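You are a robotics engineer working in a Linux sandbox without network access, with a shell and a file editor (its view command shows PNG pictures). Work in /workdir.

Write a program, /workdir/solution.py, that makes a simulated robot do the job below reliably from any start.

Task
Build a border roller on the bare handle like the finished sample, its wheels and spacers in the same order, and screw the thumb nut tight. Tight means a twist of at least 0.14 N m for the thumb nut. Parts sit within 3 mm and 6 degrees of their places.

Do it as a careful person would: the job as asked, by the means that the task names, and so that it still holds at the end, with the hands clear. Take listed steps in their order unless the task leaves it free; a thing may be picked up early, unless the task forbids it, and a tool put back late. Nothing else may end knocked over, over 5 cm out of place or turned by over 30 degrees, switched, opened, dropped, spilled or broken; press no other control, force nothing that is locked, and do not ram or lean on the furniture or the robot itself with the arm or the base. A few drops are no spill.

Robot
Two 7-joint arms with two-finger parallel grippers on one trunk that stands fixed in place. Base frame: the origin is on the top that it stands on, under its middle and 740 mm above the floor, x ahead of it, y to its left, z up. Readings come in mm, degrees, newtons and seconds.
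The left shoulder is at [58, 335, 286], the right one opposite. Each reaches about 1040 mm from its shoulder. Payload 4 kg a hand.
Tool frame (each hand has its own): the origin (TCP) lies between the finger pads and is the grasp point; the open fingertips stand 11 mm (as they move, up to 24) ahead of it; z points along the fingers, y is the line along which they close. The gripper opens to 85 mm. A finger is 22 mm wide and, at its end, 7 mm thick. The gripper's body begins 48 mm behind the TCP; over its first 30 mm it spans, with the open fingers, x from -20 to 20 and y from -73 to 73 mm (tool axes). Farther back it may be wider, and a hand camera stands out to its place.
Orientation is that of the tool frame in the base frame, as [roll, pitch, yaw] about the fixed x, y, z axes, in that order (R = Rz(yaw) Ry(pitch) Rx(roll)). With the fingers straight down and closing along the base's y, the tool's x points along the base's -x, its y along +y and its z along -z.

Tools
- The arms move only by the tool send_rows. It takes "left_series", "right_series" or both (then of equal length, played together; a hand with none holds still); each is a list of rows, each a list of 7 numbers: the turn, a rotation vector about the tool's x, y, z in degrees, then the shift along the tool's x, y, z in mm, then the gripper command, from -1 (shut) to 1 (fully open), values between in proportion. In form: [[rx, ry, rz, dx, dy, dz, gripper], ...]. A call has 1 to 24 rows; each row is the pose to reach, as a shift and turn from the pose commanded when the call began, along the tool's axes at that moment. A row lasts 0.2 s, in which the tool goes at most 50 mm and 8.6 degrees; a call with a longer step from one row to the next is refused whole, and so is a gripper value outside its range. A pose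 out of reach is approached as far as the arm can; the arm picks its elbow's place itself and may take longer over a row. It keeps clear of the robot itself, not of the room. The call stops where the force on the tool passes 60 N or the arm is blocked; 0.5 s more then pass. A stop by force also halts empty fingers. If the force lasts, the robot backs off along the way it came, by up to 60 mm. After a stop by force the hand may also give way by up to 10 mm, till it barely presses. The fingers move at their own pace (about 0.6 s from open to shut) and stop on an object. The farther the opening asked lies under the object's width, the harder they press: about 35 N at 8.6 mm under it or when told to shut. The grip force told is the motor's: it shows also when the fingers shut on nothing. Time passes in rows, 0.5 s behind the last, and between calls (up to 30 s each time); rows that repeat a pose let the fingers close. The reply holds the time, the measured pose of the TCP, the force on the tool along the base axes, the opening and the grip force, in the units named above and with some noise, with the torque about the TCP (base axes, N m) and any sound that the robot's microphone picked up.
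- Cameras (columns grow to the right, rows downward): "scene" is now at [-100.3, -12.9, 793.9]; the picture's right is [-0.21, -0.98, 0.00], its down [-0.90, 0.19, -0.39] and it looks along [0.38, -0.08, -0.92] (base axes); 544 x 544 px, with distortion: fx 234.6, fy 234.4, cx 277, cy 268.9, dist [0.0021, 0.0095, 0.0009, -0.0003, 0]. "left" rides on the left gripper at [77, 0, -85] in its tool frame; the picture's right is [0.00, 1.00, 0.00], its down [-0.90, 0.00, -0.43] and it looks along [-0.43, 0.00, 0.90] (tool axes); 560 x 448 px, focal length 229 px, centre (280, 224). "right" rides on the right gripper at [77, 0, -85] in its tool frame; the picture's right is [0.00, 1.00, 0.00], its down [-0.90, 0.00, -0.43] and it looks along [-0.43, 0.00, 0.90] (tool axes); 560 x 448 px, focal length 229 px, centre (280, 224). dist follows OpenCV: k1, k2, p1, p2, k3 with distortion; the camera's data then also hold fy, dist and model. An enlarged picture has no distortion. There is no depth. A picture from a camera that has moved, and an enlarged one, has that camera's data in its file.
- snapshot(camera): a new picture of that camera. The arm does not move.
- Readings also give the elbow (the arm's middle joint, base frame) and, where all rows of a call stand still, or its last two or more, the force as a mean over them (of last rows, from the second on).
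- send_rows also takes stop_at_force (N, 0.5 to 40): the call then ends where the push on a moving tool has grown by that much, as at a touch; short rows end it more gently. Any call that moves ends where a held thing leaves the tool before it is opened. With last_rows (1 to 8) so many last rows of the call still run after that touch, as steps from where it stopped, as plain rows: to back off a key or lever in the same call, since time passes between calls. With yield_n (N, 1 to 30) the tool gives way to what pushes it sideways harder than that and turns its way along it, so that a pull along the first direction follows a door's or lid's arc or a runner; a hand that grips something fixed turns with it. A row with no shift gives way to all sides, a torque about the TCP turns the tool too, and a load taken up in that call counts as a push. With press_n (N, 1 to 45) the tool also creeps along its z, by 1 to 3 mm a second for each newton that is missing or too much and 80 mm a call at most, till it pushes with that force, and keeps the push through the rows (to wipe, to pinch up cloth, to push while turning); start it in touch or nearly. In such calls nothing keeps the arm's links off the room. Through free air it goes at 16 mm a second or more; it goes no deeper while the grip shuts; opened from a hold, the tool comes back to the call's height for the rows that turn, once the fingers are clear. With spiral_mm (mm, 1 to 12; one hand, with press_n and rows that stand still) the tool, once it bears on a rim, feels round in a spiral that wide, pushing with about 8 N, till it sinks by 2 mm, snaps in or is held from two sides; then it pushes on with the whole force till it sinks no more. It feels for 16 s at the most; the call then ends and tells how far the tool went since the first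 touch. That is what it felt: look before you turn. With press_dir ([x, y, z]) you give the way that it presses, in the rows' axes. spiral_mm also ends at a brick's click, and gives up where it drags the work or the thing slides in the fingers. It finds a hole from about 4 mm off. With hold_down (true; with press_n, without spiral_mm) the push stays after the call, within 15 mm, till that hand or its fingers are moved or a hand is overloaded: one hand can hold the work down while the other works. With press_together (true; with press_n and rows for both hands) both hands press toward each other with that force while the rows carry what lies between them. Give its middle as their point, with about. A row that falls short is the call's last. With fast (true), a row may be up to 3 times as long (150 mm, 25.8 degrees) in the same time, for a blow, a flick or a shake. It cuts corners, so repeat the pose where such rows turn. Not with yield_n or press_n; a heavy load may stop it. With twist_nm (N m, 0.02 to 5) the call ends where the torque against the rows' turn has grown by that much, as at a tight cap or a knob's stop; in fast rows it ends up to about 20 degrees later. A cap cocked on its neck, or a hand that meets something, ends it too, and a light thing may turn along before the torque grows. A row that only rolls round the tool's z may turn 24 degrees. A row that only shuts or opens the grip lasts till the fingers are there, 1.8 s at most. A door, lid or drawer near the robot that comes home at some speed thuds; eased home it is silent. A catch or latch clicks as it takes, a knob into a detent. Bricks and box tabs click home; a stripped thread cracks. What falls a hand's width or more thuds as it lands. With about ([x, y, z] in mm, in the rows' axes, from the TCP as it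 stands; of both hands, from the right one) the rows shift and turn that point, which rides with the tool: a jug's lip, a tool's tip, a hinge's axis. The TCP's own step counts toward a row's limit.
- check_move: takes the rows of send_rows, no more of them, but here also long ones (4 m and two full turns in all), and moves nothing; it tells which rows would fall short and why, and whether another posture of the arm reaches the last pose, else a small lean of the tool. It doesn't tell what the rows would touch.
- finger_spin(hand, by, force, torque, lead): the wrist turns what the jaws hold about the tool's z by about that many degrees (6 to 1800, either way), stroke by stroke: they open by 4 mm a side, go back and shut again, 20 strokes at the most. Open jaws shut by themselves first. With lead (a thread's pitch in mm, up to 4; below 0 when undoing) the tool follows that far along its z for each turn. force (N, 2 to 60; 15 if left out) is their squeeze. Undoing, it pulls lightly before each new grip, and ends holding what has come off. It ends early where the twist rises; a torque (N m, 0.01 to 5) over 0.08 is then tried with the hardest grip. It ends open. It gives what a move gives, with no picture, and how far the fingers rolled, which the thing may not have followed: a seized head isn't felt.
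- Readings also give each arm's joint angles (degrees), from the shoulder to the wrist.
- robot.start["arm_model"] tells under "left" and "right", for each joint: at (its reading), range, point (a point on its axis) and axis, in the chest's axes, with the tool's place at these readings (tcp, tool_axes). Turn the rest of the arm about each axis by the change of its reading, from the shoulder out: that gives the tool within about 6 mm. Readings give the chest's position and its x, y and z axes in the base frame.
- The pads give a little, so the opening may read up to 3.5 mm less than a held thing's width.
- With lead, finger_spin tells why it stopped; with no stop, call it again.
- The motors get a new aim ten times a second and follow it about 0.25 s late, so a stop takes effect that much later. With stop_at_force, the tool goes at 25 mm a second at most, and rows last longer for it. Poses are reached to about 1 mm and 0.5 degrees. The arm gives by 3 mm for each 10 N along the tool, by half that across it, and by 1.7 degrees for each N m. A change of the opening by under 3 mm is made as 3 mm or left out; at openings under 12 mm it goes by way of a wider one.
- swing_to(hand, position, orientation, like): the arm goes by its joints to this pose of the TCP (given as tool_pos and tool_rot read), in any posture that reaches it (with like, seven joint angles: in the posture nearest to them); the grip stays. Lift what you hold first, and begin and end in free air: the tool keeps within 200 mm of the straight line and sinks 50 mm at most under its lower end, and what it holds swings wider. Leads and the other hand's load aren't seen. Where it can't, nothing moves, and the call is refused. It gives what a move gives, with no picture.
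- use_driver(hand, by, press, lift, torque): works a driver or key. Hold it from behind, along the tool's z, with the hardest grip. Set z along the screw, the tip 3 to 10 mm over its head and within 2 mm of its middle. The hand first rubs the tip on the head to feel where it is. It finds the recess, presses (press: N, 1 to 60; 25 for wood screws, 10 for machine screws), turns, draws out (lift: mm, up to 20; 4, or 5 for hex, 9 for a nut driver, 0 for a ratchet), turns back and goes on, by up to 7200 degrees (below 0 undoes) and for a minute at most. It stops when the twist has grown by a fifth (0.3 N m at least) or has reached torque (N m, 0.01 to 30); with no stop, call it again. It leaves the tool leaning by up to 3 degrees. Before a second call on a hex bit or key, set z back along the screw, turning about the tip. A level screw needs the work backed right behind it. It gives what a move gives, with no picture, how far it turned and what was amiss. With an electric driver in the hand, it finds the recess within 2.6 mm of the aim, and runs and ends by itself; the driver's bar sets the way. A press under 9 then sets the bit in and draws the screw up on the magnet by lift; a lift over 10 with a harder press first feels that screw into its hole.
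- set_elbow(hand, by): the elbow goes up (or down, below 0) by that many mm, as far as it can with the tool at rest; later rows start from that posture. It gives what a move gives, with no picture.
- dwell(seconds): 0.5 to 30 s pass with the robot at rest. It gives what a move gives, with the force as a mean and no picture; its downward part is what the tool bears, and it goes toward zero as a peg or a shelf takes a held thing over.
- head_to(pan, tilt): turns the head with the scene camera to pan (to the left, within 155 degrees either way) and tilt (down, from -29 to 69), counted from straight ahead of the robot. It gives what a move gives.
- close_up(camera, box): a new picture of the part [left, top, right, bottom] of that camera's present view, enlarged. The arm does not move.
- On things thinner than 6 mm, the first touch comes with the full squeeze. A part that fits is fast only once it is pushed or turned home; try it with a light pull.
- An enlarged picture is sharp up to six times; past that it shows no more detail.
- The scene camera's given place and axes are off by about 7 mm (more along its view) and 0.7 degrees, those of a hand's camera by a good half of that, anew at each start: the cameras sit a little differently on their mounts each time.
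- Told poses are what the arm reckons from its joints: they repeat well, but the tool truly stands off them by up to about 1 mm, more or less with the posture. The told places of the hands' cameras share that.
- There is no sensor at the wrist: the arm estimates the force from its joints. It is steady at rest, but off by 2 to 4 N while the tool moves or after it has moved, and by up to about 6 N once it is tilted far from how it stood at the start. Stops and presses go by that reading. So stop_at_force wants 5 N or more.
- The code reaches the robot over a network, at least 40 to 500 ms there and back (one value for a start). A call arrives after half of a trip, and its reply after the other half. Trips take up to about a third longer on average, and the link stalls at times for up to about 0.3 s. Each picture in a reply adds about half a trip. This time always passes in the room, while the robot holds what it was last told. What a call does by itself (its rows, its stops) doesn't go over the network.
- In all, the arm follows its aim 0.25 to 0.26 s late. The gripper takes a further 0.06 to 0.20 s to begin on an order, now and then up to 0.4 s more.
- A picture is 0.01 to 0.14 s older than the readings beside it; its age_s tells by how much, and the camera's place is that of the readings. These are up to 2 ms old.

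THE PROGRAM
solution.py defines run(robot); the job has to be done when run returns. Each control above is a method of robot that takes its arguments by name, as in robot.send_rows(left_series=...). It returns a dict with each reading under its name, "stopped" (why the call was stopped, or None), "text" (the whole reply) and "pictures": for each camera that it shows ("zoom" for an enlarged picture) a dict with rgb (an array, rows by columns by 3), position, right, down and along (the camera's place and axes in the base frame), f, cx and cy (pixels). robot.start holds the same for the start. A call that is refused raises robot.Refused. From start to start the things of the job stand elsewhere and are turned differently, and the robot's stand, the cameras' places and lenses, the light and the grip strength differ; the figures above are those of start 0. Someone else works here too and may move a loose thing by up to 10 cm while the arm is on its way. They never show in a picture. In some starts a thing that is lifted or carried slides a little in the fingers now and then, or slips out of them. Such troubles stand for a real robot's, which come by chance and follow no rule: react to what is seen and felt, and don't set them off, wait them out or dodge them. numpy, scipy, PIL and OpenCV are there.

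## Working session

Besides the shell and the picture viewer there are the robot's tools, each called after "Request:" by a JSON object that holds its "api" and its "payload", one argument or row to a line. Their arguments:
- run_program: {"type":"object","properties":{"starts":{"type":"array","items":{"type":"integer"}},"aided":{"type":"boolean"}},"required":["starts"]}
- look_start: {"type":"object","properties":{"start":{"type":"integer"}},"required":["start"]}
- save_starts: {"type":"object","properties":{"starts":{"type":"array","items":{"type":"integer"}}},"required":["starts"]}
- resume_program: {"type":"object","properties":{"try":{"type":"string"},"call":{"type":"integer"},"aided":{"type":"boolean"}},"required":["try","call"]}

Start 0 reads:
time_s: 0.0
left_tool_pos: [495.9, 222.2, 260.3]
left_tool_rot: [-180.0, 0.0, -179.9]
left_contact_force: [0.0, 0.0, 0.0]
left_torque: [0.0, 0.0, 0.0]
left_grip_width: 85.0
left_grasp_force: 0.1
left_joint angles: [-21.3, 32.1, -57.1, 87.3, 27.4, 75.6, 141.3]
left_elbow: [261.0, 418.0, 645.1]
right_tool_pos: [432.1, -158.5, 350.6]
right_tool_rot: [180.0, 0.1, -180.0]
right_contact_force: [0.0, 0.0, 0.0]
right_torque: [0.0, 0.0, 0.0]
right_grip_width: 85.0
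right_grasp_force: 0.0
right_joint angles: [-4.3, 17.4, -40.2, 82.0, 11.3, 84.6, 144.4]
right_elbow: [180.8, -345.9, 689.0]
chest position: [-0.1, -0.0, 285.9]
chest axes: [[1.0, 0.0002, 0.0], [-0.0002, 1.0, 0.0], [0.0, 0.0, 1.0]]
head pan, tilt: [-12.1, 67.2]
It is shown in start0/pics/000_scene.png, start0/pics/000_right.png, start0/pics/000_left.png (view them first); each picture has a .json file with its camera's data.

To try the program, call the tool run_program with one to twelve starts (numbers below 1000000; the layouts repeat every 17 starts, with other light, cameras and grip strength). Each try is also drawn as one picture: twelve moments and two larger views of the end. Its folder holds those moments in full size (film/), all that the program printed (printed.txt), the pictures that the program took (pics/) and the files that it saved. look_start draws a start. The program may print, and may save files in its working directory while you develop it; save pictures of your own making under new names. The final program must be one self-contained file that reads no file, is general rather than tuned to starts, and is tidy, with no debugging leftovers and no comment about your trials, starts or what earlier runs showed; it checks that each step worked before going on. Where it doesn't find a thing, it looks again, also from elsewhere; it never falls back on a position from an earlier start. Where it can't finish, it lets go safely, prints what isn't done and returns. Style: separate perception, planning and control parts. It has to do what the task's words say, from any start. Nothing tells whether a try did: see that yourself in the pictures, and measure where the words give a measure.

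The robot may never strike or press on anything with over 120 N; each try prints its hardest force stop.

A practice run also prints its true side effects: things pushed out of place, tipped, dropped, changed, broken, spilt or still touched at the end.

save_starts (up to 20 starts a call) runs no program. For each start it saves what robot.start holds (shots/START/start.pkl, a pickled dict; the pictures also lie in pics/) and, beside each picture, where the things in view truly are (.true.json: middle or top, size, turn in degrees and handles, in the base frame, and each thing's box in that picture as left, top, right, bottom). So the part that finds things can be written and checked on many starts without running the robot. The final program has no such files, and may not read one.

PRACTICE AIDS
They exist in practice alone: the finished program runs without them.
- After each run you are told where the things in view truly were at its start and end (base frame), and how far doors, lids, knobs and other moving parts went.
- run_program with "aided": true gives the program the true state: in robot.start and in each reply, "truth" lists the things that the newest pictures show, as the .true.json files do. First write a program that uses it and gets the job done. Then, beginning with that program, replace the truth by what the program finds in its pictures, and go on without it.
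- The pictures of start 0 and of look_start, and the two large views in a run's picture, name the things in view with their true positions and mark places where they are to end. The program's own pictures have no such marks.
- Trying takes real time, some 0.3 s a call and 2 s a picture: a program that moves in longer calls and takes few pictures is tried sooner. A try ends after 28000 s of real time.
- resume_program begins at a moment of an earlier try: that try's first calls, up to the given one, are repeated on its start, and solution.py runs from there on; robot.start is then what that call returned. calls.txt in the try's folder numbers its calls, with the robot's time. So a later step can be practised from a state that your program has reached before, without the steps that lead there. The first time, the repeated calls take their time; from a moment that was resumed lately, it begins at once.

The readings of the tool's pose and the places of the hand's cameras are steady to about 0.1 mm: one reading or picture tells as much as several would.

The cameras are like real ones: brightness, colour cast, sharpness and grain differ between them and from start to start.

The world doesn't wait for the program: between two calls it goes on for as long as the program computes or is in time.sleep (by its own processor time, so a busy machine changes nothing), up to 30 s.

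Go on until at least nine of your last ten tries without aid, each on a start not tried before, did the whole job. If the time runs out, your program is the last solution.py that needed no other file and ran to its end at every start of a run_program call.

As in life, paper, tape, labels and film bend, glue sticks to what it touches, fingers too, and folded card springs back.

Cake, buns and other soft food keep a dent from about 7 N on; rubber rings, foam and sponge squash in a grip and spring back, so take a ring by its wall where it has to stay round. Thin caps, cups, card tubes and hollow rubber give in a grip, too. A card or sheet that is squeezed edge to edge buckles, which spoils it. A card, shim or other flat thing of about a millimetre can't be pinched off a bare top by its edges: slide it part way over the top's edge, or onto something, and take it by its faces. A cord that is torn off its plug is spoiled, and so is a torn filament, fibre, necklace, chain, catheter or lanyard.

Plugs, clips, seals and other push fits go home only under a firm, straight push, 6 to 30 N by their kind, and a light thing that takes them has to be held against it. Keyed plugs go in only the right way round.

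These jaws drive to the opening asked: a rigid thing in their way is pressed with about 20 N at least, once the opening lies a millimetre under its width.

```bash
cd /workdir; ls -laR . | head -50; for f in start0/pics/*.json; do echo $f; cat $f; echo; done; nproc; free -g; python3 -c "import cv2, scipy, numpy, sys; print(cv2.__version__, scipy.__version__, numpy.__version__, sys.version)"
```

```text
.:
total 16
drwxr-xr-x  4 agent agent 4096 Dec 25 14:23 .
drwxr-xr-x 22 root  root  4096 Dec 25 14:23 ..
drwxr-xr-x  2 agent agent 4096 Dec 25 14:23 pics
drwxr-xr-x  3 agent agent 4096 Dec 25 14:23 start0

./pics:
total 8
drwxr-xr-x 2 agent agent 4096 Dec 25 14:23 .
drwxr-xr-x 4 agent agent 4096 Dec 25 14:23 ..

./start0:
total 12
drwxr-xr-x 3 agent agent 4096 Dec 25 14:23 .
drwxr-xr-x 4 agent agent 4096 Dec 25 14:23 ..
drwxr-xr-x 2 agent agent 4096 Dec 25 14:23 pics

./start0/pics:
total 1156
drwxr-xr-x 2 agent agent   4096 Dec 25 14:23 .
drwxr-xr-x 3 agent agent   4096 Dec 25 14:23 ..
-rw-r--r-- 1 agent agent    190 Jan  1  1970 000_left.json
-rw-r--r-- 1 agent agent 374496 Jan  1  1970 000_left.png
-rw-r--r-- 1 agent agent    194 Jan  1  1970 000_right.json
-rw-r--r-- 1 agent agent 334823 Jan  1  1970 000_right.png
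-rw-r--r-- 1 agent agent    275 Jan  1  1970 000_scene.json
-rw-r--r-- 1 agent agent 449201 Jan  1  1970 000_scene.png
start0/pics/000_left.json
{"position": [418.2, 221.2, 344.3], "right": [-0.0024, 1.0, -0.0001], "down": [0.902, 0.0022, 0.4316], "along": [0.4316, 0.001, -0.902], "f": 229.1, "cx": 280.0, "cy": 224.0, "age_s": 0.026}
start0/pics/000_right.json
{"position": [355.6, -158.0, 435.1], "right": [-0.0015, 1.0, -0.0004], "down": [0.9017, 0.0014, 0.4325], "along": [0.4325, 0.0002, -0.9017], "f": 229.1, "cx": 280.0, "cy": 224.0, "age_s": 0.022}
start0/pics/000_scene.json
{"position": [-100.3, -12.9, 793.9], "right": [-0.2098, -0.9777, 0.0], "down": [-0.9016, 0.1935, -0.3869], "along": [0.3783, -0.0812, -0.9221], "f": 234.6, "cx": 277.0, "cy": 268.9, "fy": 234.4, "dist": [0.0021, 0.0095, 0.0009, -0.0003, 0], "model": "radial", "age_s": 0.033}
2
               total        used        free      shared  buff/cache   available
Mem:               3           0           3           0           0           3
Swap:              0           0           0
4.12.0 1.16.1 2.3.5 3.13.15 (main, Aug  5 2026, 12:25:43) [GCC 15.3.0]
```

View /workdir/start0/pics/000_scene.png

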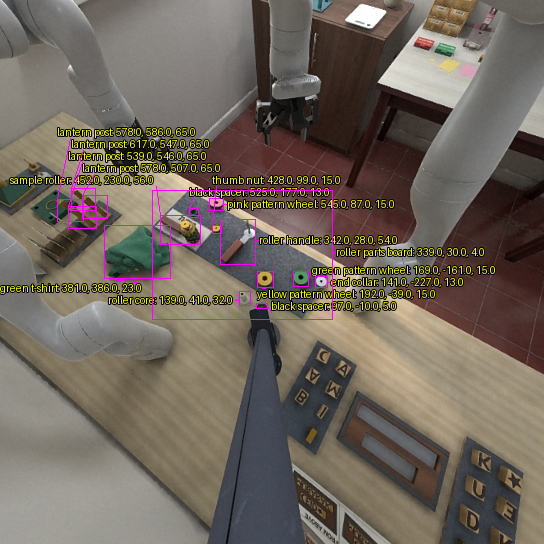

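View /workdir/start0/pics/000_right.png

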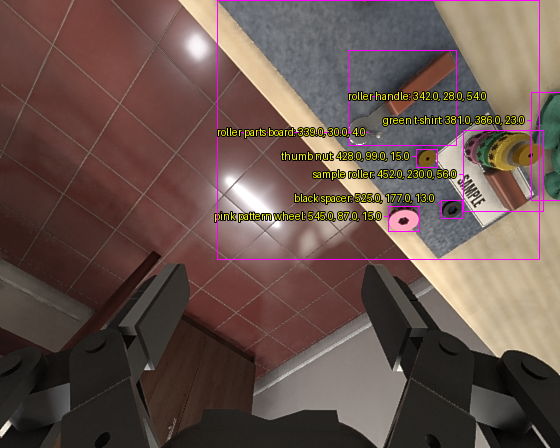

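View /workdir/start0/pics/000_left.png

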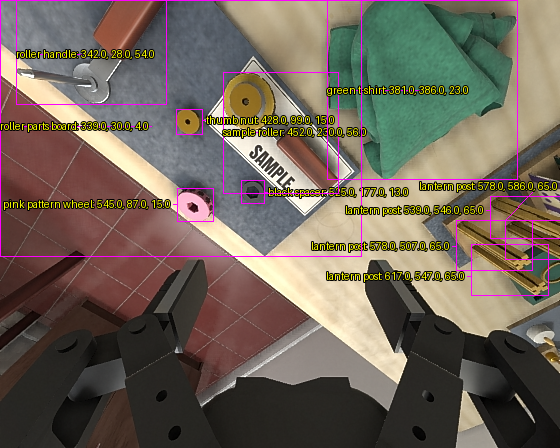

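Request:
{"api": "save_starts", "payload": {
  "starts": [0,1,2,3,4,5,6,7,8,9,10,11,12,13,14,15,16]
}}

```text
shots/0: start.pkl, pics/000_scene.true.json, pics/000_right.true.json, pics/000_left.true.json
shots/1: start.pkl, pics/000_scene.true.json, pics/000_right.true.json, pics/000_left.true.json
shots/2: start.pkl, pics/000_scene.true.json, pics/000_right.true.json, pics/000_left.true.json
shots/3: start.pkl, pics/000_scene.true.json, pics/000_right.true.json, pics/000_left.true.json
shots/4: start.pkl, pics/000_scene.true.json, pics/000_right.true.json, pics/000_left.true.json
shots/5: start.pkl, pics/000_scene.true.json, pics/000_right.true.json, pics/000_left.true.json
shots/6: start.pkl, pics/000_scene.true.json, pics/000_right.true.json, pics/000_left.true.json
shots/7: start.pkl, pics/000_scene.true.json, pics/000_right.true.json, pics/000_left.true.json
shots/8: start.pkl, pics/000_scene.true.json, pics/000_right.true.json, pics/000_left.true.json
shots/9: start.pkl, pics/000_scene.true.json, pics/000_right.true.json, pics/000_left.true.json
shots/10: start.pkl, pics/000_scene.true.json, pics/000_right.true.json, pics/000_left.true.json
shots/11: start.pkl, pics/000_scene.true.json, pics/000_right.true.json, pics/000_left.true.json
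shots/12: start.pkl, pics/000_scene.true.json, pics/000_right.true.json, pics/000_left.true.json
shots/13: start.pkl, pics/000_scene.true.json, pics/000_right.true.json, pics/000_left.true.json
shots/14: start.pkl, pics/000_scene.true.json, pics/000_right.true.json, pics/000_left.true.json
shots/15: start.pkl, pics/000_scene.true.json, pics/000_right.true.json, pics/000_left.true.json
shots/16: start.pkl, pics/000_scene.true.json, pics/000_right.true.json, pics/000_left.true.json
```

```bash
cd /workdir; ls -R shots/0; cat shots/0/pics/000_scene.true.json; echo; python3 -c "
import pickle
s=pickle.load(open('shots/0/start.pkl','rb'))
for k,v in s.items():
    if k=='pictures':
        for c,p in v.items(): print(c,{a:(b if a!='rgb' else b.shape) for a,b in p.items()})
    else: print(k,':',v)
"
```

```text
shots/0:
pics
start.pkl

shots/0/pics:
000_left.json
000_left.png
000_left.true.json
000_right.json
000_right.png
000_right.true.json
000_scene.json
000_scene.png
000_scene.true.json
{"time_s": 0.0, "things": [{"name": "roller handle", "centre": [342.0, 28.0, 54.0], "size": [172.0, 44.0, 92.0], "yaw": 132.0, "tilt": 0, "foot_top_z": [8.0, 100.0], "box": [220, 219, 255, 264]}, {"name": "roller core", "centre": [139.0, 41.0, 32.0], "size": [36.0, 36.0, 65.0], "yaw": 42.0, "tilt": 0, "foot_top_z": [0.0, 65.0], "box": [239, 291, 250, 305]}, {"name": "pink pattern wheel", "centre": [545.0, 87.0, 15.0], "size": [51.0, 52.0, 14.0], "yaw": 25.0, "tilt": 18, "foot_top_z": [-2.0, 32.0], "box": [209, 198, 223, 210]}, {"name": "black spacer", "centre": [97.0, -10.0, 5.0], "size": [33.0, 34.0, 9.0], "yaw": -102.0, "tilt": 0, "foot_top_z": [0.0, 9.0], "box": [256, 303, 267, 308]}, {"name": "green pattern wheel", "centre": [169.0, -161.0, 15.0], "size": [51.0, 52.0, 14.0], "yaw": 41.0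, "tilt": 0, "foot_top_z": [8.0, 22.0], "box": [293, 271, 308, 286]}, {"name": "black spacer", "centre": [525.0, 177.0, 13.0], "size": [33.0, 34.0, 9.0], "yaw": -109.0, "tilt": 0, "foot_top_z": [8.0, 17.0], "box": [189, 208, 198, 217]}, {"name": "yellow pattern wheel", "centre": [192.0, -39.0, 15.0], "size": [51.0, 52.0, 14.0], "yaw": 131.0, "tilt": 0, "foot_top_z": [8.0, 22.0], "box": [257, 271, 273, 287]}, {"name": "end collar", "centre": [141.0, -227.0, 13.0], "size": [36.0, 36.0, 9.0], "yaw": 80.0, "tilt": 0, "foot_top_z": [8.0, 17.0], "box": [315, 276, 327, 287]}, {"name": "thumb nut", "centre": [428.0, 99.0, 15.0], "size": [30.0, 30.0, 14.0], "yaw": -18.0, "tilt": 0, "foot_top_z": [8.0, 22.0], "box": [212, 225, 221, 233]}, {"name": "sample roller", "centre": [452.0, 230.0, 56.0], "size": [176.0, 52.0, 97.0], "yaw": 46.0, "tilt": 0, "foot_top_z": [8.0, 105.0], "box": [160, 215, 200, 244]}, {"name": "green t-shirt", "centre": [381.0, 386.0, 23.0], "corners": [[504.0, 371.0, 14.0], [412.0, 496.0, 23.0], [312.0, 466.0, 2.0], [329.0, 277.0, 5.0]], "top_z": 60.0, "own_corners": [[458.0, 337.0, 2.0], [450.0, 429.0, 15.0], [404.0, 488.0, 11.0], [334.0, 290.0, 1.0]], "lies_open": 0.24, "neck": [328.0, 485.0, 14.0], "box": [104, 225, 170, 278]}, {"name": "lantern post", "centre": [578.0, 507.0, 65.0], "size": [16.0, 16.0, 112.0], "yaw": 45.0, "tilt": 0, "foot_top_z": [9.0, 121.0], "box": [82, 195, 107, 218]}, {"name": "roller parts board", "centre": [339.0, 30.0, 4.0], "size": [660.0, 210.0, 8.0], "yaw": 46.0, "tilt": 0, "foot_top_z": [0.0, 8.0], "box": [152, 190, 332, 319]}, {"name": "lantern post", "centre": [539.0, 546.0, 65.0], "size": [16.0, 16.0, 112.0], "yaw": 45.0, "tilt": 0, "foot_top_z": [9.0, 121.0], "box": [68, 206, 96, 228]}, {"name": "lantern post", "centre": [617.0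, 547.0, 65.0], "size": [16.0, 16.0, 112.0], "yaw": 45.0, "tilt": 0, "foot_top_z": [9.0, 121.0], "box": [71, 188, 95, 210]}, {"name": "lantern post", "centre": [578.0, 586.0, 65.0], "size": [16.0, 16.0, 112.0], "yaw": 45.0, "tilt": 0, "foot_top_z": [9.0, 121.0], "box": [57, 199, 83, 221]}]}
stopped : None
text : time_s: 0.0
left_tool_pos: [495.9, 222.2, 260.3]
left_tool_rot: [-180.0, 0.0, -179.9]
left_contact_force: [0.0, 0.0, 0.0]
left_torque: [0.0, 0.0, 0.0]
left_grip_width: 85.0
left_grasp_force: 0.1
left_joint angles: [-21.3, 32.1, -57.1, 87.3, 27.4, 75.6, 141.3]
left_elbow: [261.0, 418.0, 645.1]
right_tool_pos: [432.1, -158.5, 350.6]
right_tool_rot: [180.0, 0.1, -180.0]
right_contact_force: [0.0, 0.0, 0.0]
right_torque: [0.0, 0.0, 0.0]
right_grip_width: 85.0
right_grasp_force: 0.0
right_joint angles: [-4.3, 17.4, -40.2, 82.0, 11.3, 84.6, 144.4]
right_elbow: [180.8, -345.9, 689.0]
chest position: [-0.1, -0.0, 285.9]
chest axes: [[1.0, 0.0002, 0.0], [-0.0002, 1.0, 0.0], [0.0, 0.0, 1.0]]
head pan, tilt: [-12.1, 67.2]
time_s : 0.0
left_tool_pos : [495.9, 222.2, 260.3]
left_tool_rot : [-180.0, 0.0, -179.9]
left_contact_force : [0.0, 0.0, 0.0]
left_torque : [0.0, 0.0, 0.0]
left_grip_width : 85.0
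left_grasp_force : 0.1
left_joint angles : [-21.3, 32.1, -57.1, 87.3, 27.4, 75.6, 141.3]
left_elbow : [261.0, 418.0, 645.1]
right_tool_pos : [432.1, -158.5, 350.6]
right_tool_rot : [180.0, 0.1, -180.0]
right_contact_force : [0.0, 0.0, 0.0]
right_torque : [0.0, 0.0, 0.0]
right_grip_width : 85.0
right_grasp_force : 0.0
right_joint angles : [-4.3, 17.4, -40.2, 82.0, 11.3, 84.6, 144.4]
right_elbow : [180.8, -345.9, 689.0]
chest position : [-0.1, -0.0, 285.9]
chest axes : [[1.0, 0.0002, 0.0], [-0.0002, 1.0, 0.0], [0.0, 0.0, 1.0]]
head pan, tilt : [-12.1, 67.2]
scene {'position': array([-100.3,  -12.9,  793.9]), 'right': array([-0.2098, -0.9777,  0.    ]), 'down': array([-0.9016,  0.1935, -0.3869]), 'along': array([ 0.3783, -0.0812, -0.9221]), 'f': 234.6, 'cx': 277.0, 'cy': 268.9, 'fy': 234.4, 'dist': array([ 0.0021,  0.0095,  0.0009, -0.0003,  0.    ]), 'model': 'radial', 'age_s': 0.033, 'rgb': (544, 544, 3)}
right {'position': array([ 355.6, -158. ,  435.1]), 'right': array([-1.5e-03,  1.0e+00, -4.0e-04]), 'down': array([0.9017, 0.0014, 0.4325]), 'along': array([ 4.325e-01,  2.000e-04, -9.017e-01]), 'f': 229.1, 'cx': 280.0, 'cy': 224.0, 'age_s': 0.022, 'rgb': (448, 560, 3)}
left {'position': array([418.2, 221.2, 344.3]), 'right': array([-2.4e-03,  1.0e+00, -1.0e-04]), 'down': array([0.902 , 0.0022, 0.4316]), 'along': array([ 0.4316,  0.001 , -0.902 ]), 'f': 229.1, 'cx': 280.0, 'cy': 224.0, 'age_s': 0.026, 'rgb': (448, 560, 3)}
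arm_model : {'left': {'at': [-21.35, 32.14, -57.12, 87.29, 27.44, 75.59, 141.31], 'range': [[-175.0, 175.0], [-126.0, 126.0], [-175.0, 175.0], [2.0, 145.0], [-175.0, 175.0], [-117.0, 117.0], [-175.0, 175.0]], 'point': [[60.0, 330.0, -128.3], [58.0, 335.0, 0.0], [160.0, 381.7, 178.2], [261.2, 417.5, 359.2], [415.9, 286.6, 310.2], [496.0, 222.3, 283.9], [495.9, 222.1, 116.5]], 'axis': [[0.0, 0.0, -1.0], [-0.364, 0.9314, 0.0], [0.4954, 0.1936, 0.8468], [0.4647, 0.7645, -0.4467], [0.7565, -0.605, -0.2484], [0.6245, 0.781, -0.0004], [0.0002, -0.0006, -1.0]], 'slides': [False, False, False, False, False, False, False], 'tcp': [495.9, 222.0, -25.6], 'tool_axes': [[-1.0, -0.0008, -0.0002], [-0.0008, 1.0, -0.0006], [0.0002, -0.0006, -1.0]]}, 'right': {'at': [-4.28, 17.41, -40.18, 82.04, 11.25, 84.56, 144.37], 'range': [[-175.0, 175.0], [-126.0, 126.0], [-175.0, 175.0], [2.0, 145.0], [-175.0, 175.0], [-117.0, 117.0], [-175.0, 175.0]], 'point': [[60.0, -330.0, -128.3], [59.6, -335.4, 0.0], [121.9, -346.4, 200.8], [181.1, -346.0, 402.8], [346.2, -219.9, 384.3], [431.8, -158.3, 374.4], [431.9, -158.3, 206.9]], 'axis': [[0.0, 0.0, 1.0], [0.0747, 0.9972, 0.0], [-0.2983, 0.0223, -0.9542], [-0.5568, 0.8079, 0.193], [-0.8091, -0.5801, 0.0943], [-0.5828, 0.8126, -0.0013], [-0.0012, 0.0007, 1.0]], 'slides': [False, False, False, False, False, False, False], 'tcp': [432.1, -158.4, 64.9], 'tool_axes': [[-1.0, -0.0003, -0.0012], [-0.0003, 1.0, -0.0007], [0.0012, -0.0007, -1.0]]}}
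```

```bash
cd /workdir; mkdir -p dev; cat > dev/lst.py <<'E'
import json,glob,pickle,sys
for s in range(17):
    th={}
    for c in ['scene','left','right']:
        t=json.load(open(f'shots/{s}/pics/000_{c}.true.json'))
        for x in t['things']:
            th[(x['name'],tuple(x['centre']))]=x
    st=pickle.load(open(f'shots/{s}/start.pkl','rb'))
    print('==',s, st['left_tool_pos'],st['right_tool_pos'],st['chest position'],st['head pan, tilt'],st['pictures']['scene']['position'])
    oth=[]
    for x in th.values():
        n=x['name']
        if any(k in n for k in ['roller','wheel','spacer','collar','nut']):
            print('  ',n,x['centre'],x.get('size'),x.get('yaw'),x.get('tilt'),x.get('foot_top_z'))
        else: oth.append(n)
    print('   others:',sorted(set(oth)))
E
python3 dev/lst.py
python3 - <<'E'
import pickle,numpy as np,cv2
ims=[]
for s in range(17):
    st=pickle.load(open(f'shots/{s}/start.pkl','rb'))
    ims.append(st['pictures']['scene']['rgb'])
ims.append(ims[0]*0)
for k in range(3):
    m=np.vstack([np.hstack(ims[k*6+r*3:k*6+r*3+3]) for r in range(2)])
    cv2.imwrite(f'dev/scenes{k}.png',m[:,:,::-1])
E
```

```text
== 0 [495.9, 222.2, 260.3] [432.1, -158.5, 350.6] [-0.1, -0.0, 285.9] [-12.1, 67.2] [-100.3  -12.9  793.9]
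   roller handle [342.0, 28.0, 54.0] [172.0, 44.0, 92.0] 132.0 0 [8.0, 100.0]
   roller core [139.0, 41.0, 32.0] [36.0, 36.0, 65.0] 42.0 0 [0.0, 65.0]
   pink pattern wheel [545.0, 87.0, 15.0] [51.0, 52.0, 14.0] 25.0 18 [-2.0, 32.0]
   black spacer [97.0, -10.0, 5.0] [33.0, 34.0, 9.0] -102.0 0 [0.0, 9.0]
   green pattern wheel [169.0, -161.0, 15.0] [51.0, 52.0, 14.0] 41.0 0 [8.0, 22.0]
   black spacer [525.0, 177.0, 13.0] [33.0, 34.0, 9.0] -109.0 0 [8.0, 17.0]
   yellow pattern wheel [192.0, -39.0, 15.0] [51.0, 52.0, 14.0] 131.0 0 [8.0, 22.0]
   end collar [141.0, -227.0, 13.0] [36.0, 36.0, 9.0] 80.0 0 [8.0, 17.0]
   thumb nut [428.0, 99.0, 15.0] [30.0, 30.0, 14.0] -18.0 0 [8.0, 22.0]
   sample roller [452.0, 230.0, 56.0] [176.0, 52.0, 97.0] 46.0 0 [8.0, 105.0]
   roller parts board [339.0, 30.0, 4.0] [660.0, 210.0, 8.0] 46.0 0 [0.0, 8.0]
   others: ['green t-shirt', 'lantern post']
== 1 [392.9, 238.5, 349.1] [443.6, -120.6, 332.9] [0.1, 0.1, 285.9] [-5.8, 65.3] [-96.6  -6.5 796. ]
   roller handle [343.0, 108.0, 54.0] [172.0, 44.0, 92.0] -136.0 0 [8.0, 100.0]
   roller core [174.0, 92.0, 13.0] [36.0, 36.0, 65.0] -129.0 98 [-16.0, 43.0]
   pink pattern wheel [621.0, 228.0, 15.0] [51.0, 52.0, 14.0] -169.0 0 [8.0, 22.0]
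   black spacer [140.0, 32.0, 5.0] [33.0, 34.0, 9.0] 104.0 0 [0.0, 9.0]
   green pattern wheel [219.0, -195.0, 15.0] [51.0, 52.0, 14.0] 129.0 0 [8.0, 22.0]
   black spacer [553.0, 105.0, 13.0] [33.0, 34.0, 9.0] 166.0 0 [8.0, 17.0]
   yellow pattern wheel [398.0, -64.0, 14.0] [51.0, 52.0, 14.0] -117.0 15 [-2.0, 29.0]
   end collar [81.0, -100.0, 13.0] [36.0, 36.0, 9.0] 118.0 0 [8.0, 17.0]
   thumb nut [479.0, 50.0, 15.0] [30.0, 30.0, 14.0] 12.0 0 [8.0, 22.0]
   sample roller [486.0, 267.0, 56.0] [176.0, 52.0, 97.0] 45.0 0 [8.0, 105.0]
   roller parts board [371.0, 67.0, 4.0] [660.0, 210.0, 8.0] 45.0 0 [0.0, 8.0]
   others: ['green t-shirt']
== 2 [457.7, 293.4, 268.9] [436.4, -145.6, 358.7] [-0.0, -0.0, 285.8] [-6.5, 55.4] [-84.2  -8.7 808.2]
   roller handle [342.0, 123.0, 54.0] [172.0, 44.0, 92.0] 45.0 0 [8.0, 100.0]
   roller core [264.0, 2.0, 40.0] [36.0, 36.0, 65.0] -10.0 0 [8.0, 73.0]
   pink pattern wheel [502.0, 113.0, 15.0] [51.0, 52.0, 14.0] 45.0 0 [8.0, 22.0]
   black spacer [292.0, -111.0, 13.0] [33.0, 34.0, 9.0] -5.0 0 [8.0, 17.0]
   green pattern wheel [130.0, -131.0, 15.0] [51.0, 52.0, 14.0] -29.0 0 [8.0, 22.0]
   black spacer [634.0, 221.0, 13.0] [33.0, 34.0, 9.0] -139.0 0 [8.0, 17.0]
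   yellow pattern wheel [388.0, -40.0, 15.0] [51.0, 52.0, 14.0] 129.0 0 [8.0, 22.0]
   end collar [176.0, -199.0, 13.0] [36.0, 36.0, 9.0] -53.0 0 [8.0, 17.0]
   thumb nut [465.0, 64.0, 15.0] [30.0, 30.0, 14.0] 155.0 0 [8.0, 22.0]
   sample roller [486.0, 267.0, 56.0] [176.0, 52.0, 97.0] 45.0 0 [8.0, 105.0]
   roller parts board [371.0, 67.0, 4.0] [660.0, 210.0, 8.0] 45.0 0 [0.0, 8.0]
   others: ['green t-shirt', 'lantern post']
== 3 [495.6, 223.8, 280.9] [492.7, -229.2, 274.5] [-0.1, 0.1, 285.6] [-16.2, 68.8] [-103.5  -16.4  792.4]
   roller handle [283.0, 87.0, 54.0] [172.0, 44.0, 92.0] 39.0 0 [8.0, 100.0]
   roller core [131.0, 29.0, 32.0] [36.0, 36.0, 65.0] -115.0 0 [0.0, 65.0]
   pink pattern wheel [532.0, 106.0, 15.0] [51.0, 52.0, 14.0] 137.0 0 [8.0, 22.0]
   black spacer [33.0, -186.0, 5.0] [33.0, 34.0, 9.0] 41.0 0 [0.0, 9.0]
   green pattern wheel [170.0, -112.0, 15.0] [51.0, 52.0, 14.0] 173.0 0 [8.0, 22.0]
   black spacer [546.0, 225.0, 13.0] [33.0, 34.0, 9.0] 179.0 0 [8.0, 17.0]
   yellow pattern wheel [364.0, -83.0, 15.0] [51.0, 52.0, 14.0] 31.0 0 [8.0, 22.0]
   end collar [109.0, -223.0, 9.0] [36.0, 36.0, 9.0] -64.0 17 [-1.0, 20.0]
   thumb nut [462.0, -7.0, 9.0] [30.0, 30.0, 14.0] -98.0 12 [-3.0, 20.0]
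   sample roller [450.0, 231.0, 56.0] [176.0, 52.0, 97.0] 45.0 0 [8.0, 105.0]
   roller parts board [336.0, 32.0, 4.0] [660.0, 210.0, 8.0] 45.0 0 [0.0, 8.0]
   others: ['green t-shirt', 'lantern post']
== 4 [481.9, 251.8, 306.5] [442.3, -127.5, 266.2] [-0.1, 0.2, 285.8] [6.2, 61.3] [-91.3   7.5 800.6]
   roller handle [361.0, 64.0, 54.0] [172.0, 44.0, 92.0] -145.0 0 [8.0, 100.0]
   roller core [198.0, 34.0, 40.0] [36.0, 36.0, 65.0] 110.0 0 [8.0, 73.0]
   pink pattern wheel [535.0, 88.0, 15.0] [51.0, 52.0, 14.0] -173.0 0 [8.0, 22.0]
   black spacer [147.0, 7.0, 9.0] [33.0, 34.0, 9.0] 132.0 17 [0.0, 19.0]
   green pattern wheel [211.0, -148.0, 15.0] [51.0, 52.0, 14.0] 24.0 0 [8.0, 22.0]
   black spacer [597.0, 151.0, 13.0] [33.0, 34.0, 9.0] 148.0 0 [8.0, 17.0]
   yellow pattern wheel [392.0, -56.0, 15.0] [51.0, 52.0, 14.0] -57.0 0 [8.0, 22.0]
   end collar [100.0, -124.0, 13.0] [36.0, 36.0, 9.0] 138.0 0 [8.0, 17.0]
   thumb nut [442.0, 53.0, 15.0] [30.0, 30.0, 14.0] -135.0 0 [8.0, 22.0]
   sample roller [486.0, 267.0, 56.0] [176.0, 52.0, 97.0] 45.0 0 [8.0, 105.0]
   roller parts board [371.0, 67.0, 4.0] [660.0, 210.0, 8.0] 45.0 0 [0.0, 8.0]
   others: ['green t-shirt', 'lantern post']
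== 5 [492.4, 230.2, 253.6] [493.3, -228.6, 275.7] [-0.1, -0.1, 285.9] [9.8, 67.1] [-99.7  10.4 794.1]
   roller handle [260.0, 84.0, 54.0] [172.0, 44.0, 92.0] -15.0 0 [8.0, 100.0]
   roller core [210.0, -61.0, 40.0] [36.0, 36.0, 65.0] -1.0 0 [8.0, 73.0]
   pink pattern wheel [491.0, 177.0, 15.0] [51.0, 52.0, 14.0] 130.0 0 [8.0, 22.0]
   black spacer [165.0, -112.0, 13.0] [33.0, 34.0, 9.0] -108.0 0 [8.0, 17.0]
   green pattern wheel [153.0, -218.0, 15.0] [51.0, 52.0, 14.0] -76.0 0 [8.0, 22.0]
   black spacer [590.0, 215.0, 13.0] [33.0, 34.0, 9.0] -126.0 0 [8.0, 17.0]
   yellow pattern wheel [280.0, -98.0, 15.0] [51.0, 52.0, 14.0] 133.0 0 [8.0, 22.0]
   end collar [97.0, -1.0, 5.0] [36.0, 36.0, 9.0] 12.0 0 [0.0, 9.0]
   thumb nut [358.0, -117.0, 7.0] [30.0, 30.0, 14.0] 42.0 0 [0.0, 14.0]
   sample roller [450.0, 231.0, 56.0] [176.0, 52.0, 97.0] 45.0 0 [8.0, 105.0]
   roller parts board [336.0, 32.0, 4.0] [660.0, 210.0, 8.0] 45.0 0 [0.0, 8.0]
   others: ['green t-shirt', 'lantern post']
== 6 [456.8, 294.8, 334.3] [450.0, -94.4, 312.4] [-0.1, 0.1, 285.7] [-1.1, 60.1] [-89.4  -1.4 802.2]
   roller handle [317.0, 107.0, 54.0] [172.0, 44.0, 92.0] -147.0 0 [8.0, 100.0]
   roller core [367.0, 39.0, 40.0] [36.0, 36.0, 65.0] 118.0 0 [8.0, 73.0]
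   pink pattern wheel [582.0, 258.0, 15.0] [51.0, 52.0, 14.0] -137.0 0 [8.0, 22.0]
   black spacer [134.0, -28.0, 13.0] [33.0, 34.0, 9.0] -98.0 0 [8.0, 17.0]
   green pattern wheel [243.0, -163.0, 15.0] [51.0, 52.0, 14.0] -122.0 0 [8.0, 22.0]
   black spacer [592.0, 159.0, 13.0] [33.0, 34.0, 9.0] -32.0 0 [8.0, 17.0]
   yellow pattern wheel [172.0, 89.0, 7.0] [51.0, 52.0, 14.0] 67.0 0 [0.0, 14.0]
   end collar [123.0, -200.0, 5.0] [36.0, 36.0, 9.0] 147.0 0 [0.0, 9.0]
   thumb nut [448.0, 88.0, 15.0] [30.0, 30.0, 14.0] -148.0 0 [8.0, 22.0]
   sample roller [486.0, 267.0, 56.0] [176.0, 52.0, 97.0] 45.0 0 [8.0, 105.0]
   roller parts board [371.0, 67.0, 4.0] [660.0, 210.0, 8.0] 45.0 0 [0.0, 8.0]
   others: ['green t-shirt', 'lantern post']
== 7 [422.4, 181.5, 360.0] [431.8, -158.7, 259.1] [-0.3, 0.0, 285.9] [-12.0, 62.7] [-94.2 -14.  799. ]
   roller handle [303.0, 58.0, 54.0] [172.0, 44.0, 92.0] 139.0 0 [8.0, 100.0]
   roller core [423.0, -4.0, 40.0] [36.0, 36.0, 65.0] 171.0 0 [8.0, 73.0]
   pink pattern wheel [502.0, 113.0, 15.0] [51.0, 52.0, 14.0] 45.0 0 [8.0, 22.0]
   black spacer [145.0, -6.0, 11.0] [33.0, 34.0, 9.0] -132.0 26 [0.0, 23.0]
   green pattern wheel [189.0, -226.0, 14.0] [51.0, 52.0, 14.0] -179.0 15 [-3.0, 30.0]
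   black spacer [603.0, 148.0, 12.0] [33.0, 34.0, 9.0] 180.0 29 [-3.0, 27.0]
   yellow pattern wheel [237.0, 12.0, 15.0] [51.0, 52.0, 14.0] -2.0 0 [8.0, 22.0]
   end collar [201.0, -92.0, 13.0] [36.0, 36.0, 9.0] -76.0 0 [8.0, 17.0]
   thumb nut [407.0, 81.0, 15.0] [30.0, 30.0, 14.0] 150.0 0 [8.0, 22.0]
   sample roller [486.0, 267.0, 56.0] [176.0, 52.0, 97.0] 45.0 0 [8.0, 105.0]
   roller parts board [371.0, 67.0, 4.0] [660.0, 210.0, 8.0] 45.0 0 [0.0, 8.0]
   others: ['green t-shirt']
== 8 [470.9, 271.9, 284.8] [450.8, -91.7, 253.0] [0.0, -0.0, 285.7] [-1.5, 68.3] [-100.4   -1.6  792.8]
   roller handle [217.0, 79.0, 53.0] [172.0, 44.0, 92.0] 155.0 5 [0.0, 106.0]
   roller core [407.0, -7.0, 40.0] [36.0, 36.0, 65.0] 87.0 0 [8.0, 73.0]
   pink pattern wheel [509.0, 120.0, 15.0] [51.0, 52.0, 14.0] -70.0 0 [8.0, 22.0]
   black spacer [212.0, -43.0, 13.0] [33.0, 34.0, 9.0] 22.0 0 [8.0, 17.0]
   green pattern wheel [122.0, -9.0, 12.0] [51.0, 52.0, 14.0] -126.0 13 [-1.0, 26.0]
   black spacer [609.0, 215.0, 13.0] [33.0, 34.0, 9.0] 131.0 0 [8.0, 17.0]
   yellow pattern wheel [287.0, -125.0, 15.0] [51.0, 52.0, 14.0] -35.0 0 [8.0, 22.0]
   end collar [131.0, -125.0, 13.0] [36.0, 36.0, 9.0] -88.0 0 [8.0, 17.0]
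   thumb nut [635.0, 164.0, 15.0] [30.0, 30.0, 14.0] 115.0 0 [8.0, 22.0]
   sample roller [489.0, 253.0, 56.0] [176.0, 52.0, 97.0] 43.0 0 [8.0, 105.0]
   roller parts board [367.0, 58.0, 4.0] [660.0, 210.0, 8.0] 43.0 0 [0.0, 8.0]
   others: ['green t-shirt', 'lantern post']
== 9 [452.7, 300.2, 280.7] [450.1, -97.0, 305.3] [0.2, 0.1, 285.8] [-3.8, 60.7] [-90.3  -4.7 801.4]
   roller handle [213.0, 138.0, 51.0] [172.0, 44.0, 92.0] -44.0 3 [0.0, 101.0]
   roller core [242.0, -3.0, 40.0] [36.0, 36.0, 65.0] -140.0 0 [8.0, 73.0]
   pink pattern wheel [638.0, 200.0, 15.0] [51.0, 52.0, 14.0] -155.0 0 [8.0, 22.0]
   black spacer [187.0, -172.0, 13.0] [33.0, 34.0, 9.0] 172.0 0 [8.0, 17.0]
   green pattern wheel [67.0, -149.0, 7.0] [51.0, 52.0, 14.0] -55.0 0 [0.0, 14.0]
   black spacer [478.0, 140.0, 13.0] [33.0, 34.0, 9.0] 108.0 0 [8.0, 17.0]
   yellow pattern wheel [341.0, -18.0, 15.0] [51.0, 52.0, 14.0] -15.0 0 [8.0, 22.0]
   end collar [267.0, -84.0, 13.0] [36.0, 36.0, 9.0] 55.0 0 [8.0, 17.0]
   thumb nut [509.0, 46.0, 11.0] [30.0, 30.0, 14.0] -73.0 36 [-6.0, 28.0]
   sample roller [486.0, 267.0, 56.0] [176.0, 52.0, 97.0] 45.0 0 [8.0, 105.0]
   roller parts board [371.0, 67.0, 4.0] [660.0, 210.0, 8.0] 45.0 0 [0.0, 8.0]
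   others: ['green t-shirt', 'lantern post']
== 10 [429.2, 164.3, 320.6] [442.6, -125.8, 334.4] [0.0, 0.1, 285.9] [-5.0, 63.4] [-94.   -5.8 798.2]
   roller handle [222.0, 106.0, 52.0] [172.0, 44.0, 92.0] -24.0 4 [0.0, 104.0]
   roller core [117.0, 21.0, 32.0] [36.0, 36.0, 65.0] -88.0 0 [0.0, 65.0]
   pink pattern wheel [467.0, 78.0, 15.0] [51.0, 52.0, 14.0] 45.0 0 [8.0, 22.0]
   black spacer [145.0, -74.0, 13.0] [33.0, 34.0, 9.0] 45.0 0 [8.0, 17.0]
   green pattern wheel [177.0, -146.0, 15.0] [51.0, 52.0, 14.0] -62.0 0 [8.0, 22.0]
   black spacer [548.0, 129.0, 13.0] [33.0, 34.0, 9.0] -117.0 0 [8.0, 17.0]
   yellow pattern wheel [363.0, -49.0, 15.0] [51.0, 52.0, 14.0] 85.0 0 [8.0, 22.0]
   end collar [95.0, -207.0, 10.0] [36.0, 36.0, 9.0] -110.0 18 [-2.0, 21.0]
   thumb nut [375.0, 39.0, 15.0] [30.0, 30.0, 14.0] 162.0 0 [8.0, 22.0]
   sample roller [450.0, 231.0, 56.0] [176.0, 52.0, 97.0] 45.0 0 [8.0, 105.0]
   roller parts board [336.0, 32.0, 4.0] [660.0, 210.0, 8.0] 45.0 0 [0.0, 8.0]
   others: ['green t-shirt']
== 11 [419.0, 189.1, 297.0] [449.3, -96.2, 290.1] [0.0, 0.0, 285.9] [11.6, 66.8] [-99.6  12.4 794.5]
   roller handle [273.0, 42.0, 54.0] [172.0, 44.0, 92.0] -156.0 0 [8.0, 100.0]
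   roller core [167.0, 69.0, 32.0] [36.0, 36.0, 65.0] 114.0 0 [0.0, 65.0]
   pink pattern wheel [631.0, 242.0, 15.0] [51.0, 52.0, 14.0] -13.0 0 [8.0, 22.0]
   black spacer [161.0, -81.0, 13.0] [33.0, 34.0, 9.0] -166.0 0 [8.0, 17.0]
   green pattern wheel [204.0, -155.0, 15.0] [51.0, 52.0, 14.0] -43.0 0 [8.0, 22.0]
   black spacer [486.0, 169.0, 13.0] [33.0, 34.0, 9.0] 176.0 0 [8.0, 17.0]
   yellow pattern wheel [413.0, -28.0, 15.0] [51.0, 52.0, 14.0] 96.0 0 [8.0, 22.0]
   end collar [78.0, -161.0, 5.0] [36.0, 36.0, 9.0] 52.0 0 [0.0, 9.0]
   thumb nut [482.0, 76.0, 15.0] [30.0, 30.0, 14.0] -30.0 0 [8.0, 22.0]
   sample roller [486.0, 267.0, 56.0] [176.0, 52.0, 97.0] 45.0 0 [8.0, 105.0]
   roller parts board [371.0, 67.0, 4.0] [660.0, 210.0, 8.0] 45.0 0 [0.0, 8.0]
   others: ['green t-shirt']
== 12 [424.3, 177.2, 335.9] [429.7, -163.6, 329.6] [0.1, -0.1, 285.9] [-3.0, 63.5] [-93.9  -3.4 798.1]
   roller handle [310.0, 48.0, 54.0] [172.0, 44.0, 92.0] -130.0 0 [8.0, 100.0]
   roller core [404.0, -29.0, 40.0] [36.0, 36.0, 65.0] 147.0 0 [8.0, 73.0]
   pink pattern wheel [599.0, 244.0, 15.0] [51.0, 52.0, 14.0] 156.0 0 [8.0, 22.0]
   black spacer [107.0, -54.0, 13.0] [33.0, 34.0, 9.0] 174.0 0 [8.0, 17.0]
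   green pattern wheel [182.0, -175.0, 15.0] [51.0, 52.0, 14.0] -180.0 0 [8.0, 22.0]
   black spacer [523.0, 144.0, 13.0] [33.0, 34.0, 9.0] -178.0 0 [8.0, 17.0]
   yellow pattern wheel [337.0, -51.0, 15.0] [51.0, 52.0, 14.0] -135.0 0 [8.0, 22.0]
   end collar [133.0, 17.0, 5.0] [36.0, 36.0, 9.0] -107.0 0 [0.0, 9.0]
   thumb nut [511.0, 64.0, 15.0] [30.0, 30.0, 14.0] -159.0 0 [8.0, 22.0]
   sample roller [486.0, 267.0, 56.0] [176.0, 52.0, 97.0] 45.0 0 [8.0, 105.0]
   roller parts board [371.0, 67.0, 4.0] [660.0, 210.0, 8.0] 45.0 0 [0.0, 8.0]
   others: ['green t-shirt']
== 13 [488.5, 238.8, 309.4] [423.6, -178.1, 315.1] [-0.0, -0.1, 285.8] [-3.9, 61.7] [-91.6  -4.7 800.3]
   roller handle [342.0, 123.0, 54.0] [172.0, 44.0, 92.0] 45.0 0 [8.0, 100.0]
   roller core [157.0, 67.0, 13.0] [36.0, 36.0, 65.0] 62.0 98 [-13.0, 40.0]
   pink pattern wheel [552.0, 119.0, 15.0] [51.0, 52.0, 14.0] -3.0 0 [8.0, 22.0]
   black spacer [187.0, -69.0, 13.0] [33.0, 34.0, 9.0] 159.0 0 [8.0, 17.0]
   green pattern wheel [181.0, -222.0, 13.0] [51.0, 52.0, 14.0] -73.0 14 [-2.0, 28.0]
   black spacer [585.0, 255.0, 13.0] [33.0, 34.0, 9.0] 148.0 0 [8.0, 17.0]
   yellow pattern wheel [308.0, -20.0, 15.0] [51.0, 52.0, 14.0] -100.0 0 [8.0, 22.0]
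   end collar [139.0, -141.0, 13.0] [36.0, 36.0, 9.0] -94.0 0 [8.0, 17.0]
   thumb nut [465.0, 35.0, 15.0] [30.0, 30.0, 14.0] -43.0 0 [8.0, 22.0]
   sample roller [486.0, 267.0, 56.0] [176.0, 52.0, 97.0] 45.0 0 [8.0, 105.0]
   roller parts board [371.0, 67.0, 4.0] [660.0, 210.0, 8.0] 45.0 0 [0.0, 8.0]
   others: ['green t-shirt', 'lantern post']
== 14 [486.6, 242.5, 252.3] [359.8, -109.4, 350.5] [-0.2, -0.0, 285.8] [-15.9, 66.1] [-99.7 -17.2 795.2]
   roller handle [231.0, 115.0, 52.0] [172.0, 44.0, 92.0] 126.0 4 [0.0, 104.0]
   roller core [177.0, 52.0, 36.0] [36.0, 36.0, 65.0] -10.0 14 [-2.0, 74.0]
   pink pattern wheel [502.0, 113.0, 15.0] [51.0, 52.0, 14.0] 45.0 0 [8.0, 22.0]
   black spacer [275.0, -81.0, 13.0] [33.0, 34.0, 9.0] 112.0 0 [8.0, 17.0]
   green pattern wheel [148.0, -215.0, 7.0] [51.0, 52.0, 14.0] -140.0 0 [0.0, 14.0]
   black spacer [594.0, 194.0, 13.0] [33.0, 34.0, 9.0] 105.0 0 [8.0, 17.0]
   yellow pattern wheel [344.0, 0.0, 15.0] [51.0, 52.0, 14.0] -125.0 0 [8.0, 22.0]
   end collar [109.0, 5.0, 5.0] [36.0, 36.0, 9.0] -166.0 0 [0.0, 9.0]
   thumb nut [484.0, 34.0, 15.0] [30.0, 30.0, 14.0] -11.0 0 [8.0, 22.0]
   sample roller [486.0, 267.0, 56.0] [176.0, 52.0, 97.0] 45.0 0 [8.0, 105.0]
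   roller parts board [371.0, 67.0, 4.0] [660.0, 210.0, 8.0] 45.0 0 [0.0, 8.0]
   others: ['green t-shirt', 'lantern post']
== 15 [499.0, 214.9, 258.9] [437.1, -143.6, 260.3] [0.0, -0.1, 286.0] [-6.2, 60.2] [-89.9  -7.6 802. ]
   roller handle [354.0, 27.0, 54.0] [172.0, 44.0, 92.0] 114.0 0 [8.0, 100.0]
   roller core [233.0, 17.0, 40.0] [36.0, 36.0, 65.0] 45.0 0 [8.0, 73.0]
   pink pattern wheel [502.0, 117.0, 15.0] [51.0, 52.0, 14.0] 45.0 0 [8.0, 22.0]
   black spacer [158.0, -10.0, 13.0] [33.0, 34.0, 9.0] -20.0 0 [8.0, 17.0]
   green pattern wheel [98.0, -122.0, 15.0] [51.0, 52.0, 14.0] -61.0 0 [8.0, 22.0]
   black spacer [584.0, 218.0, 13.0] [33.0, 34.0, 9.0] -140.0 0 [8.0, 17.0]
   yellow pattern wheel [297.0, -67.0, 15.0] [51.0, 52.0, 14.0] 45.0 0 [8.0, 22.0]
   end collar [167.0, -190.0, 13.0] [36.0, 36.0, 9.0] -55.0 0 [8.0, 17.0]
   thumb nut [438.0, 96.0, 15.0] [30.0, 30.0, 14.0] -169.0 0 [8.0, 22.0]
   sample roller [485.0, 270.0, 56.0] [176.0, 52.0, 97.0] 45.0 0 [8.0, 105.0]
   roller parts board [371.0, 71.0, 4.0] [660.0, 210.0, 8.0] 45.0 0 [0.0, 8.0]
   others: ['green t-shirt', 'lantern post']
== 16 [509.8, 302.0, 275.0] [450.5, -90.8, 286.0] [0.1, -0.1, 285.8] [15.0, 54.1] [-84.8  20.2 809.9]
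   roller handle [395.0, 123.0, 54.0] [172.0, 44.0, 92.0] -17.0 0 [8.0, 100.0]
   roller core [366.0, 8.0, 40.0] [36.0, 36.0, 65.0] -159.0 0 [8.0, 73.0]
   pink pattern wheel [605.0, 231.0, 15.0] [51.0, 52.0, 14.0] 133.0 0 [8.0, 22.0]
   black spacer [178.0, -68.0, 13.0] [33.0, 34.0, 9.0] 31.0 0 [8.0, 17.0]
   green pattern wheel [269.0, -124.0, 15.0] [51.0, 52.0, 14.0] 54.0 0 [8.0, 22.0]
   black spacer [530.0, 127.0, 13.0] [33.0, 34.0, 9.0] -139.0 0 [8.0, 17.0]
   yellow pattern wheel [273.0, -13.0, 15.0] [51.0, 52.0, 14.0] 5.0 0 [8.0, 22.0]
   end collar [175.0, 14.0, 13.0] [36.0, 36.0, 9.0] -157.0 0 [8.0, 17.0]
   thumb nut [454.0, 16.0, 15.0] [30.0, 30.0, 14.0] 132.0 0 [8.0, 22.0]
   sample roller [486.0, 267.0, 56.0] [176.0, 52.0, 97.0] 45.0 0 [8.0, 105.0]
   roller parts board [371.0, 67.0, 4.0] [660.0, 210.0, 8.0] 45.0 0 [0.0, 8.0]
   others: ['green t-shirt', 'lantern post']
```

View /workdir/dev/scenes0.png

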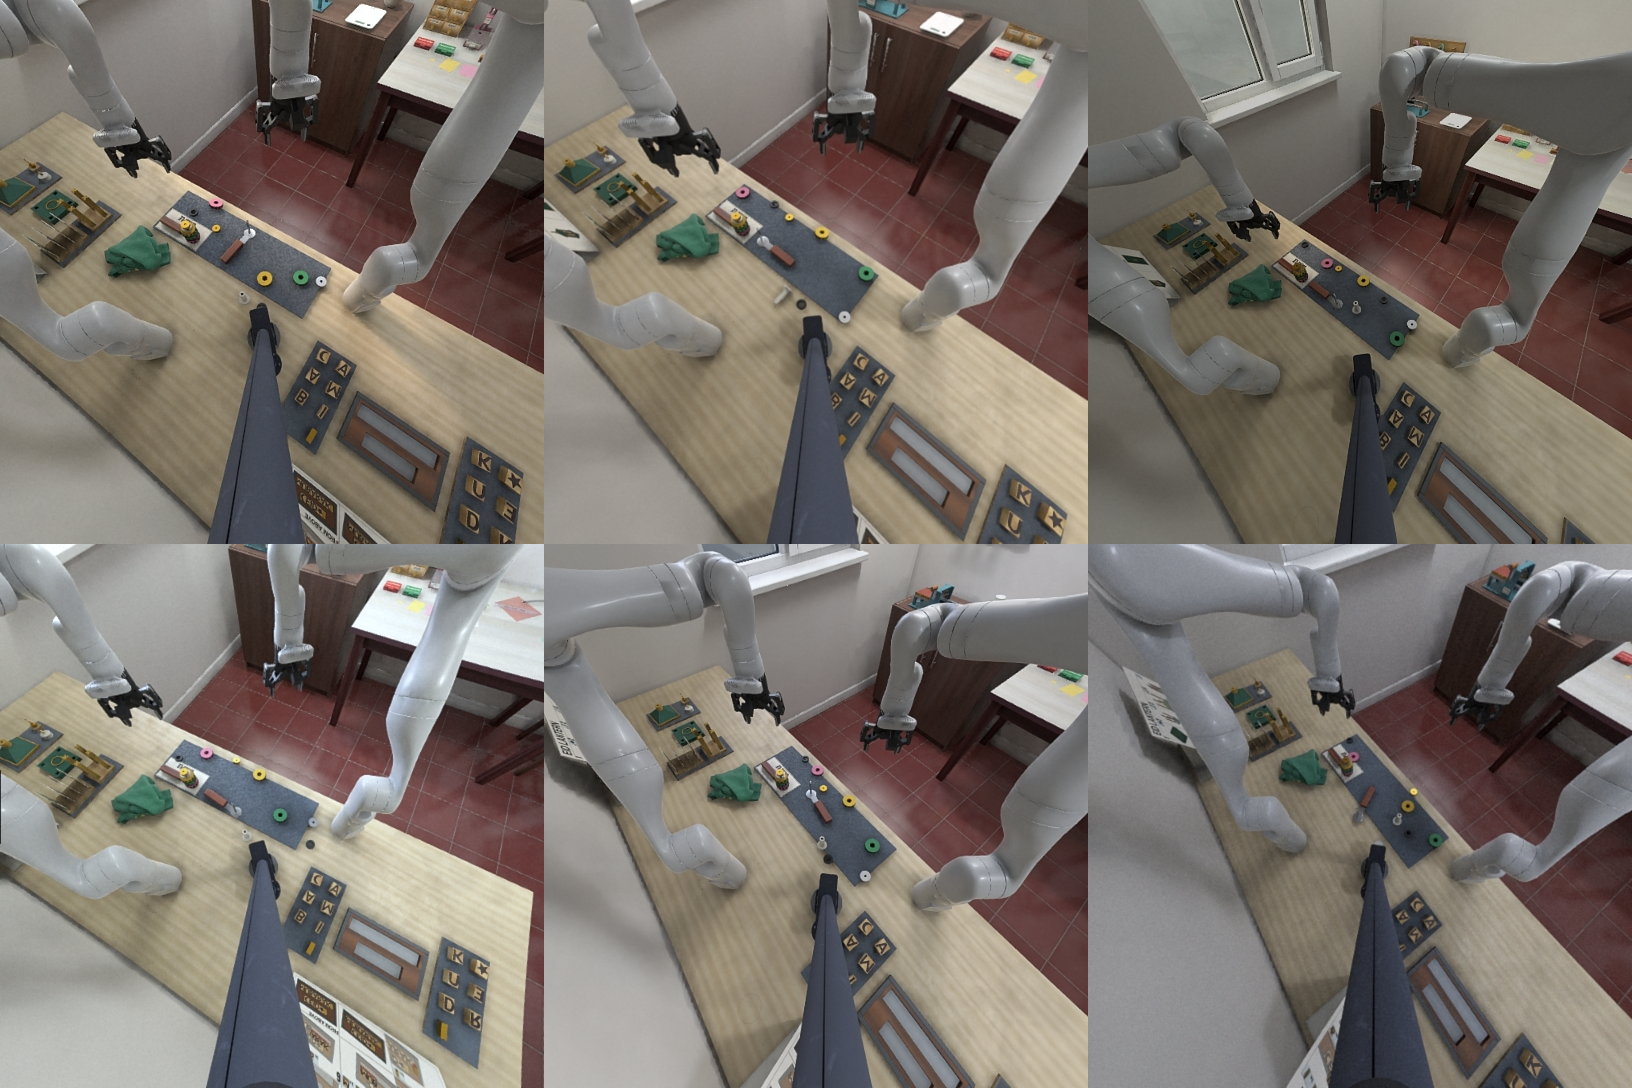

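```bash
cd /workdir; python3 - <<'E'
import pickle,numpy as np,cv2
ims=[]
for s in range(17):
    st=pickle.load(open(f'shots/{s}/start.pkl','rb'))
    ims.append(st['pictures']['left']['rgb'])
ims.append(ims[0]*0)
for k in range(3):
    m=np.vstack([np.hstack(ims[k*6+r*3:k*6+r*3+3]) for r in range(2)])
    cv2.imwrite(f'dev/lefts{k}.png',m[:,:,::-1])
E
```

```text
(no output)
```

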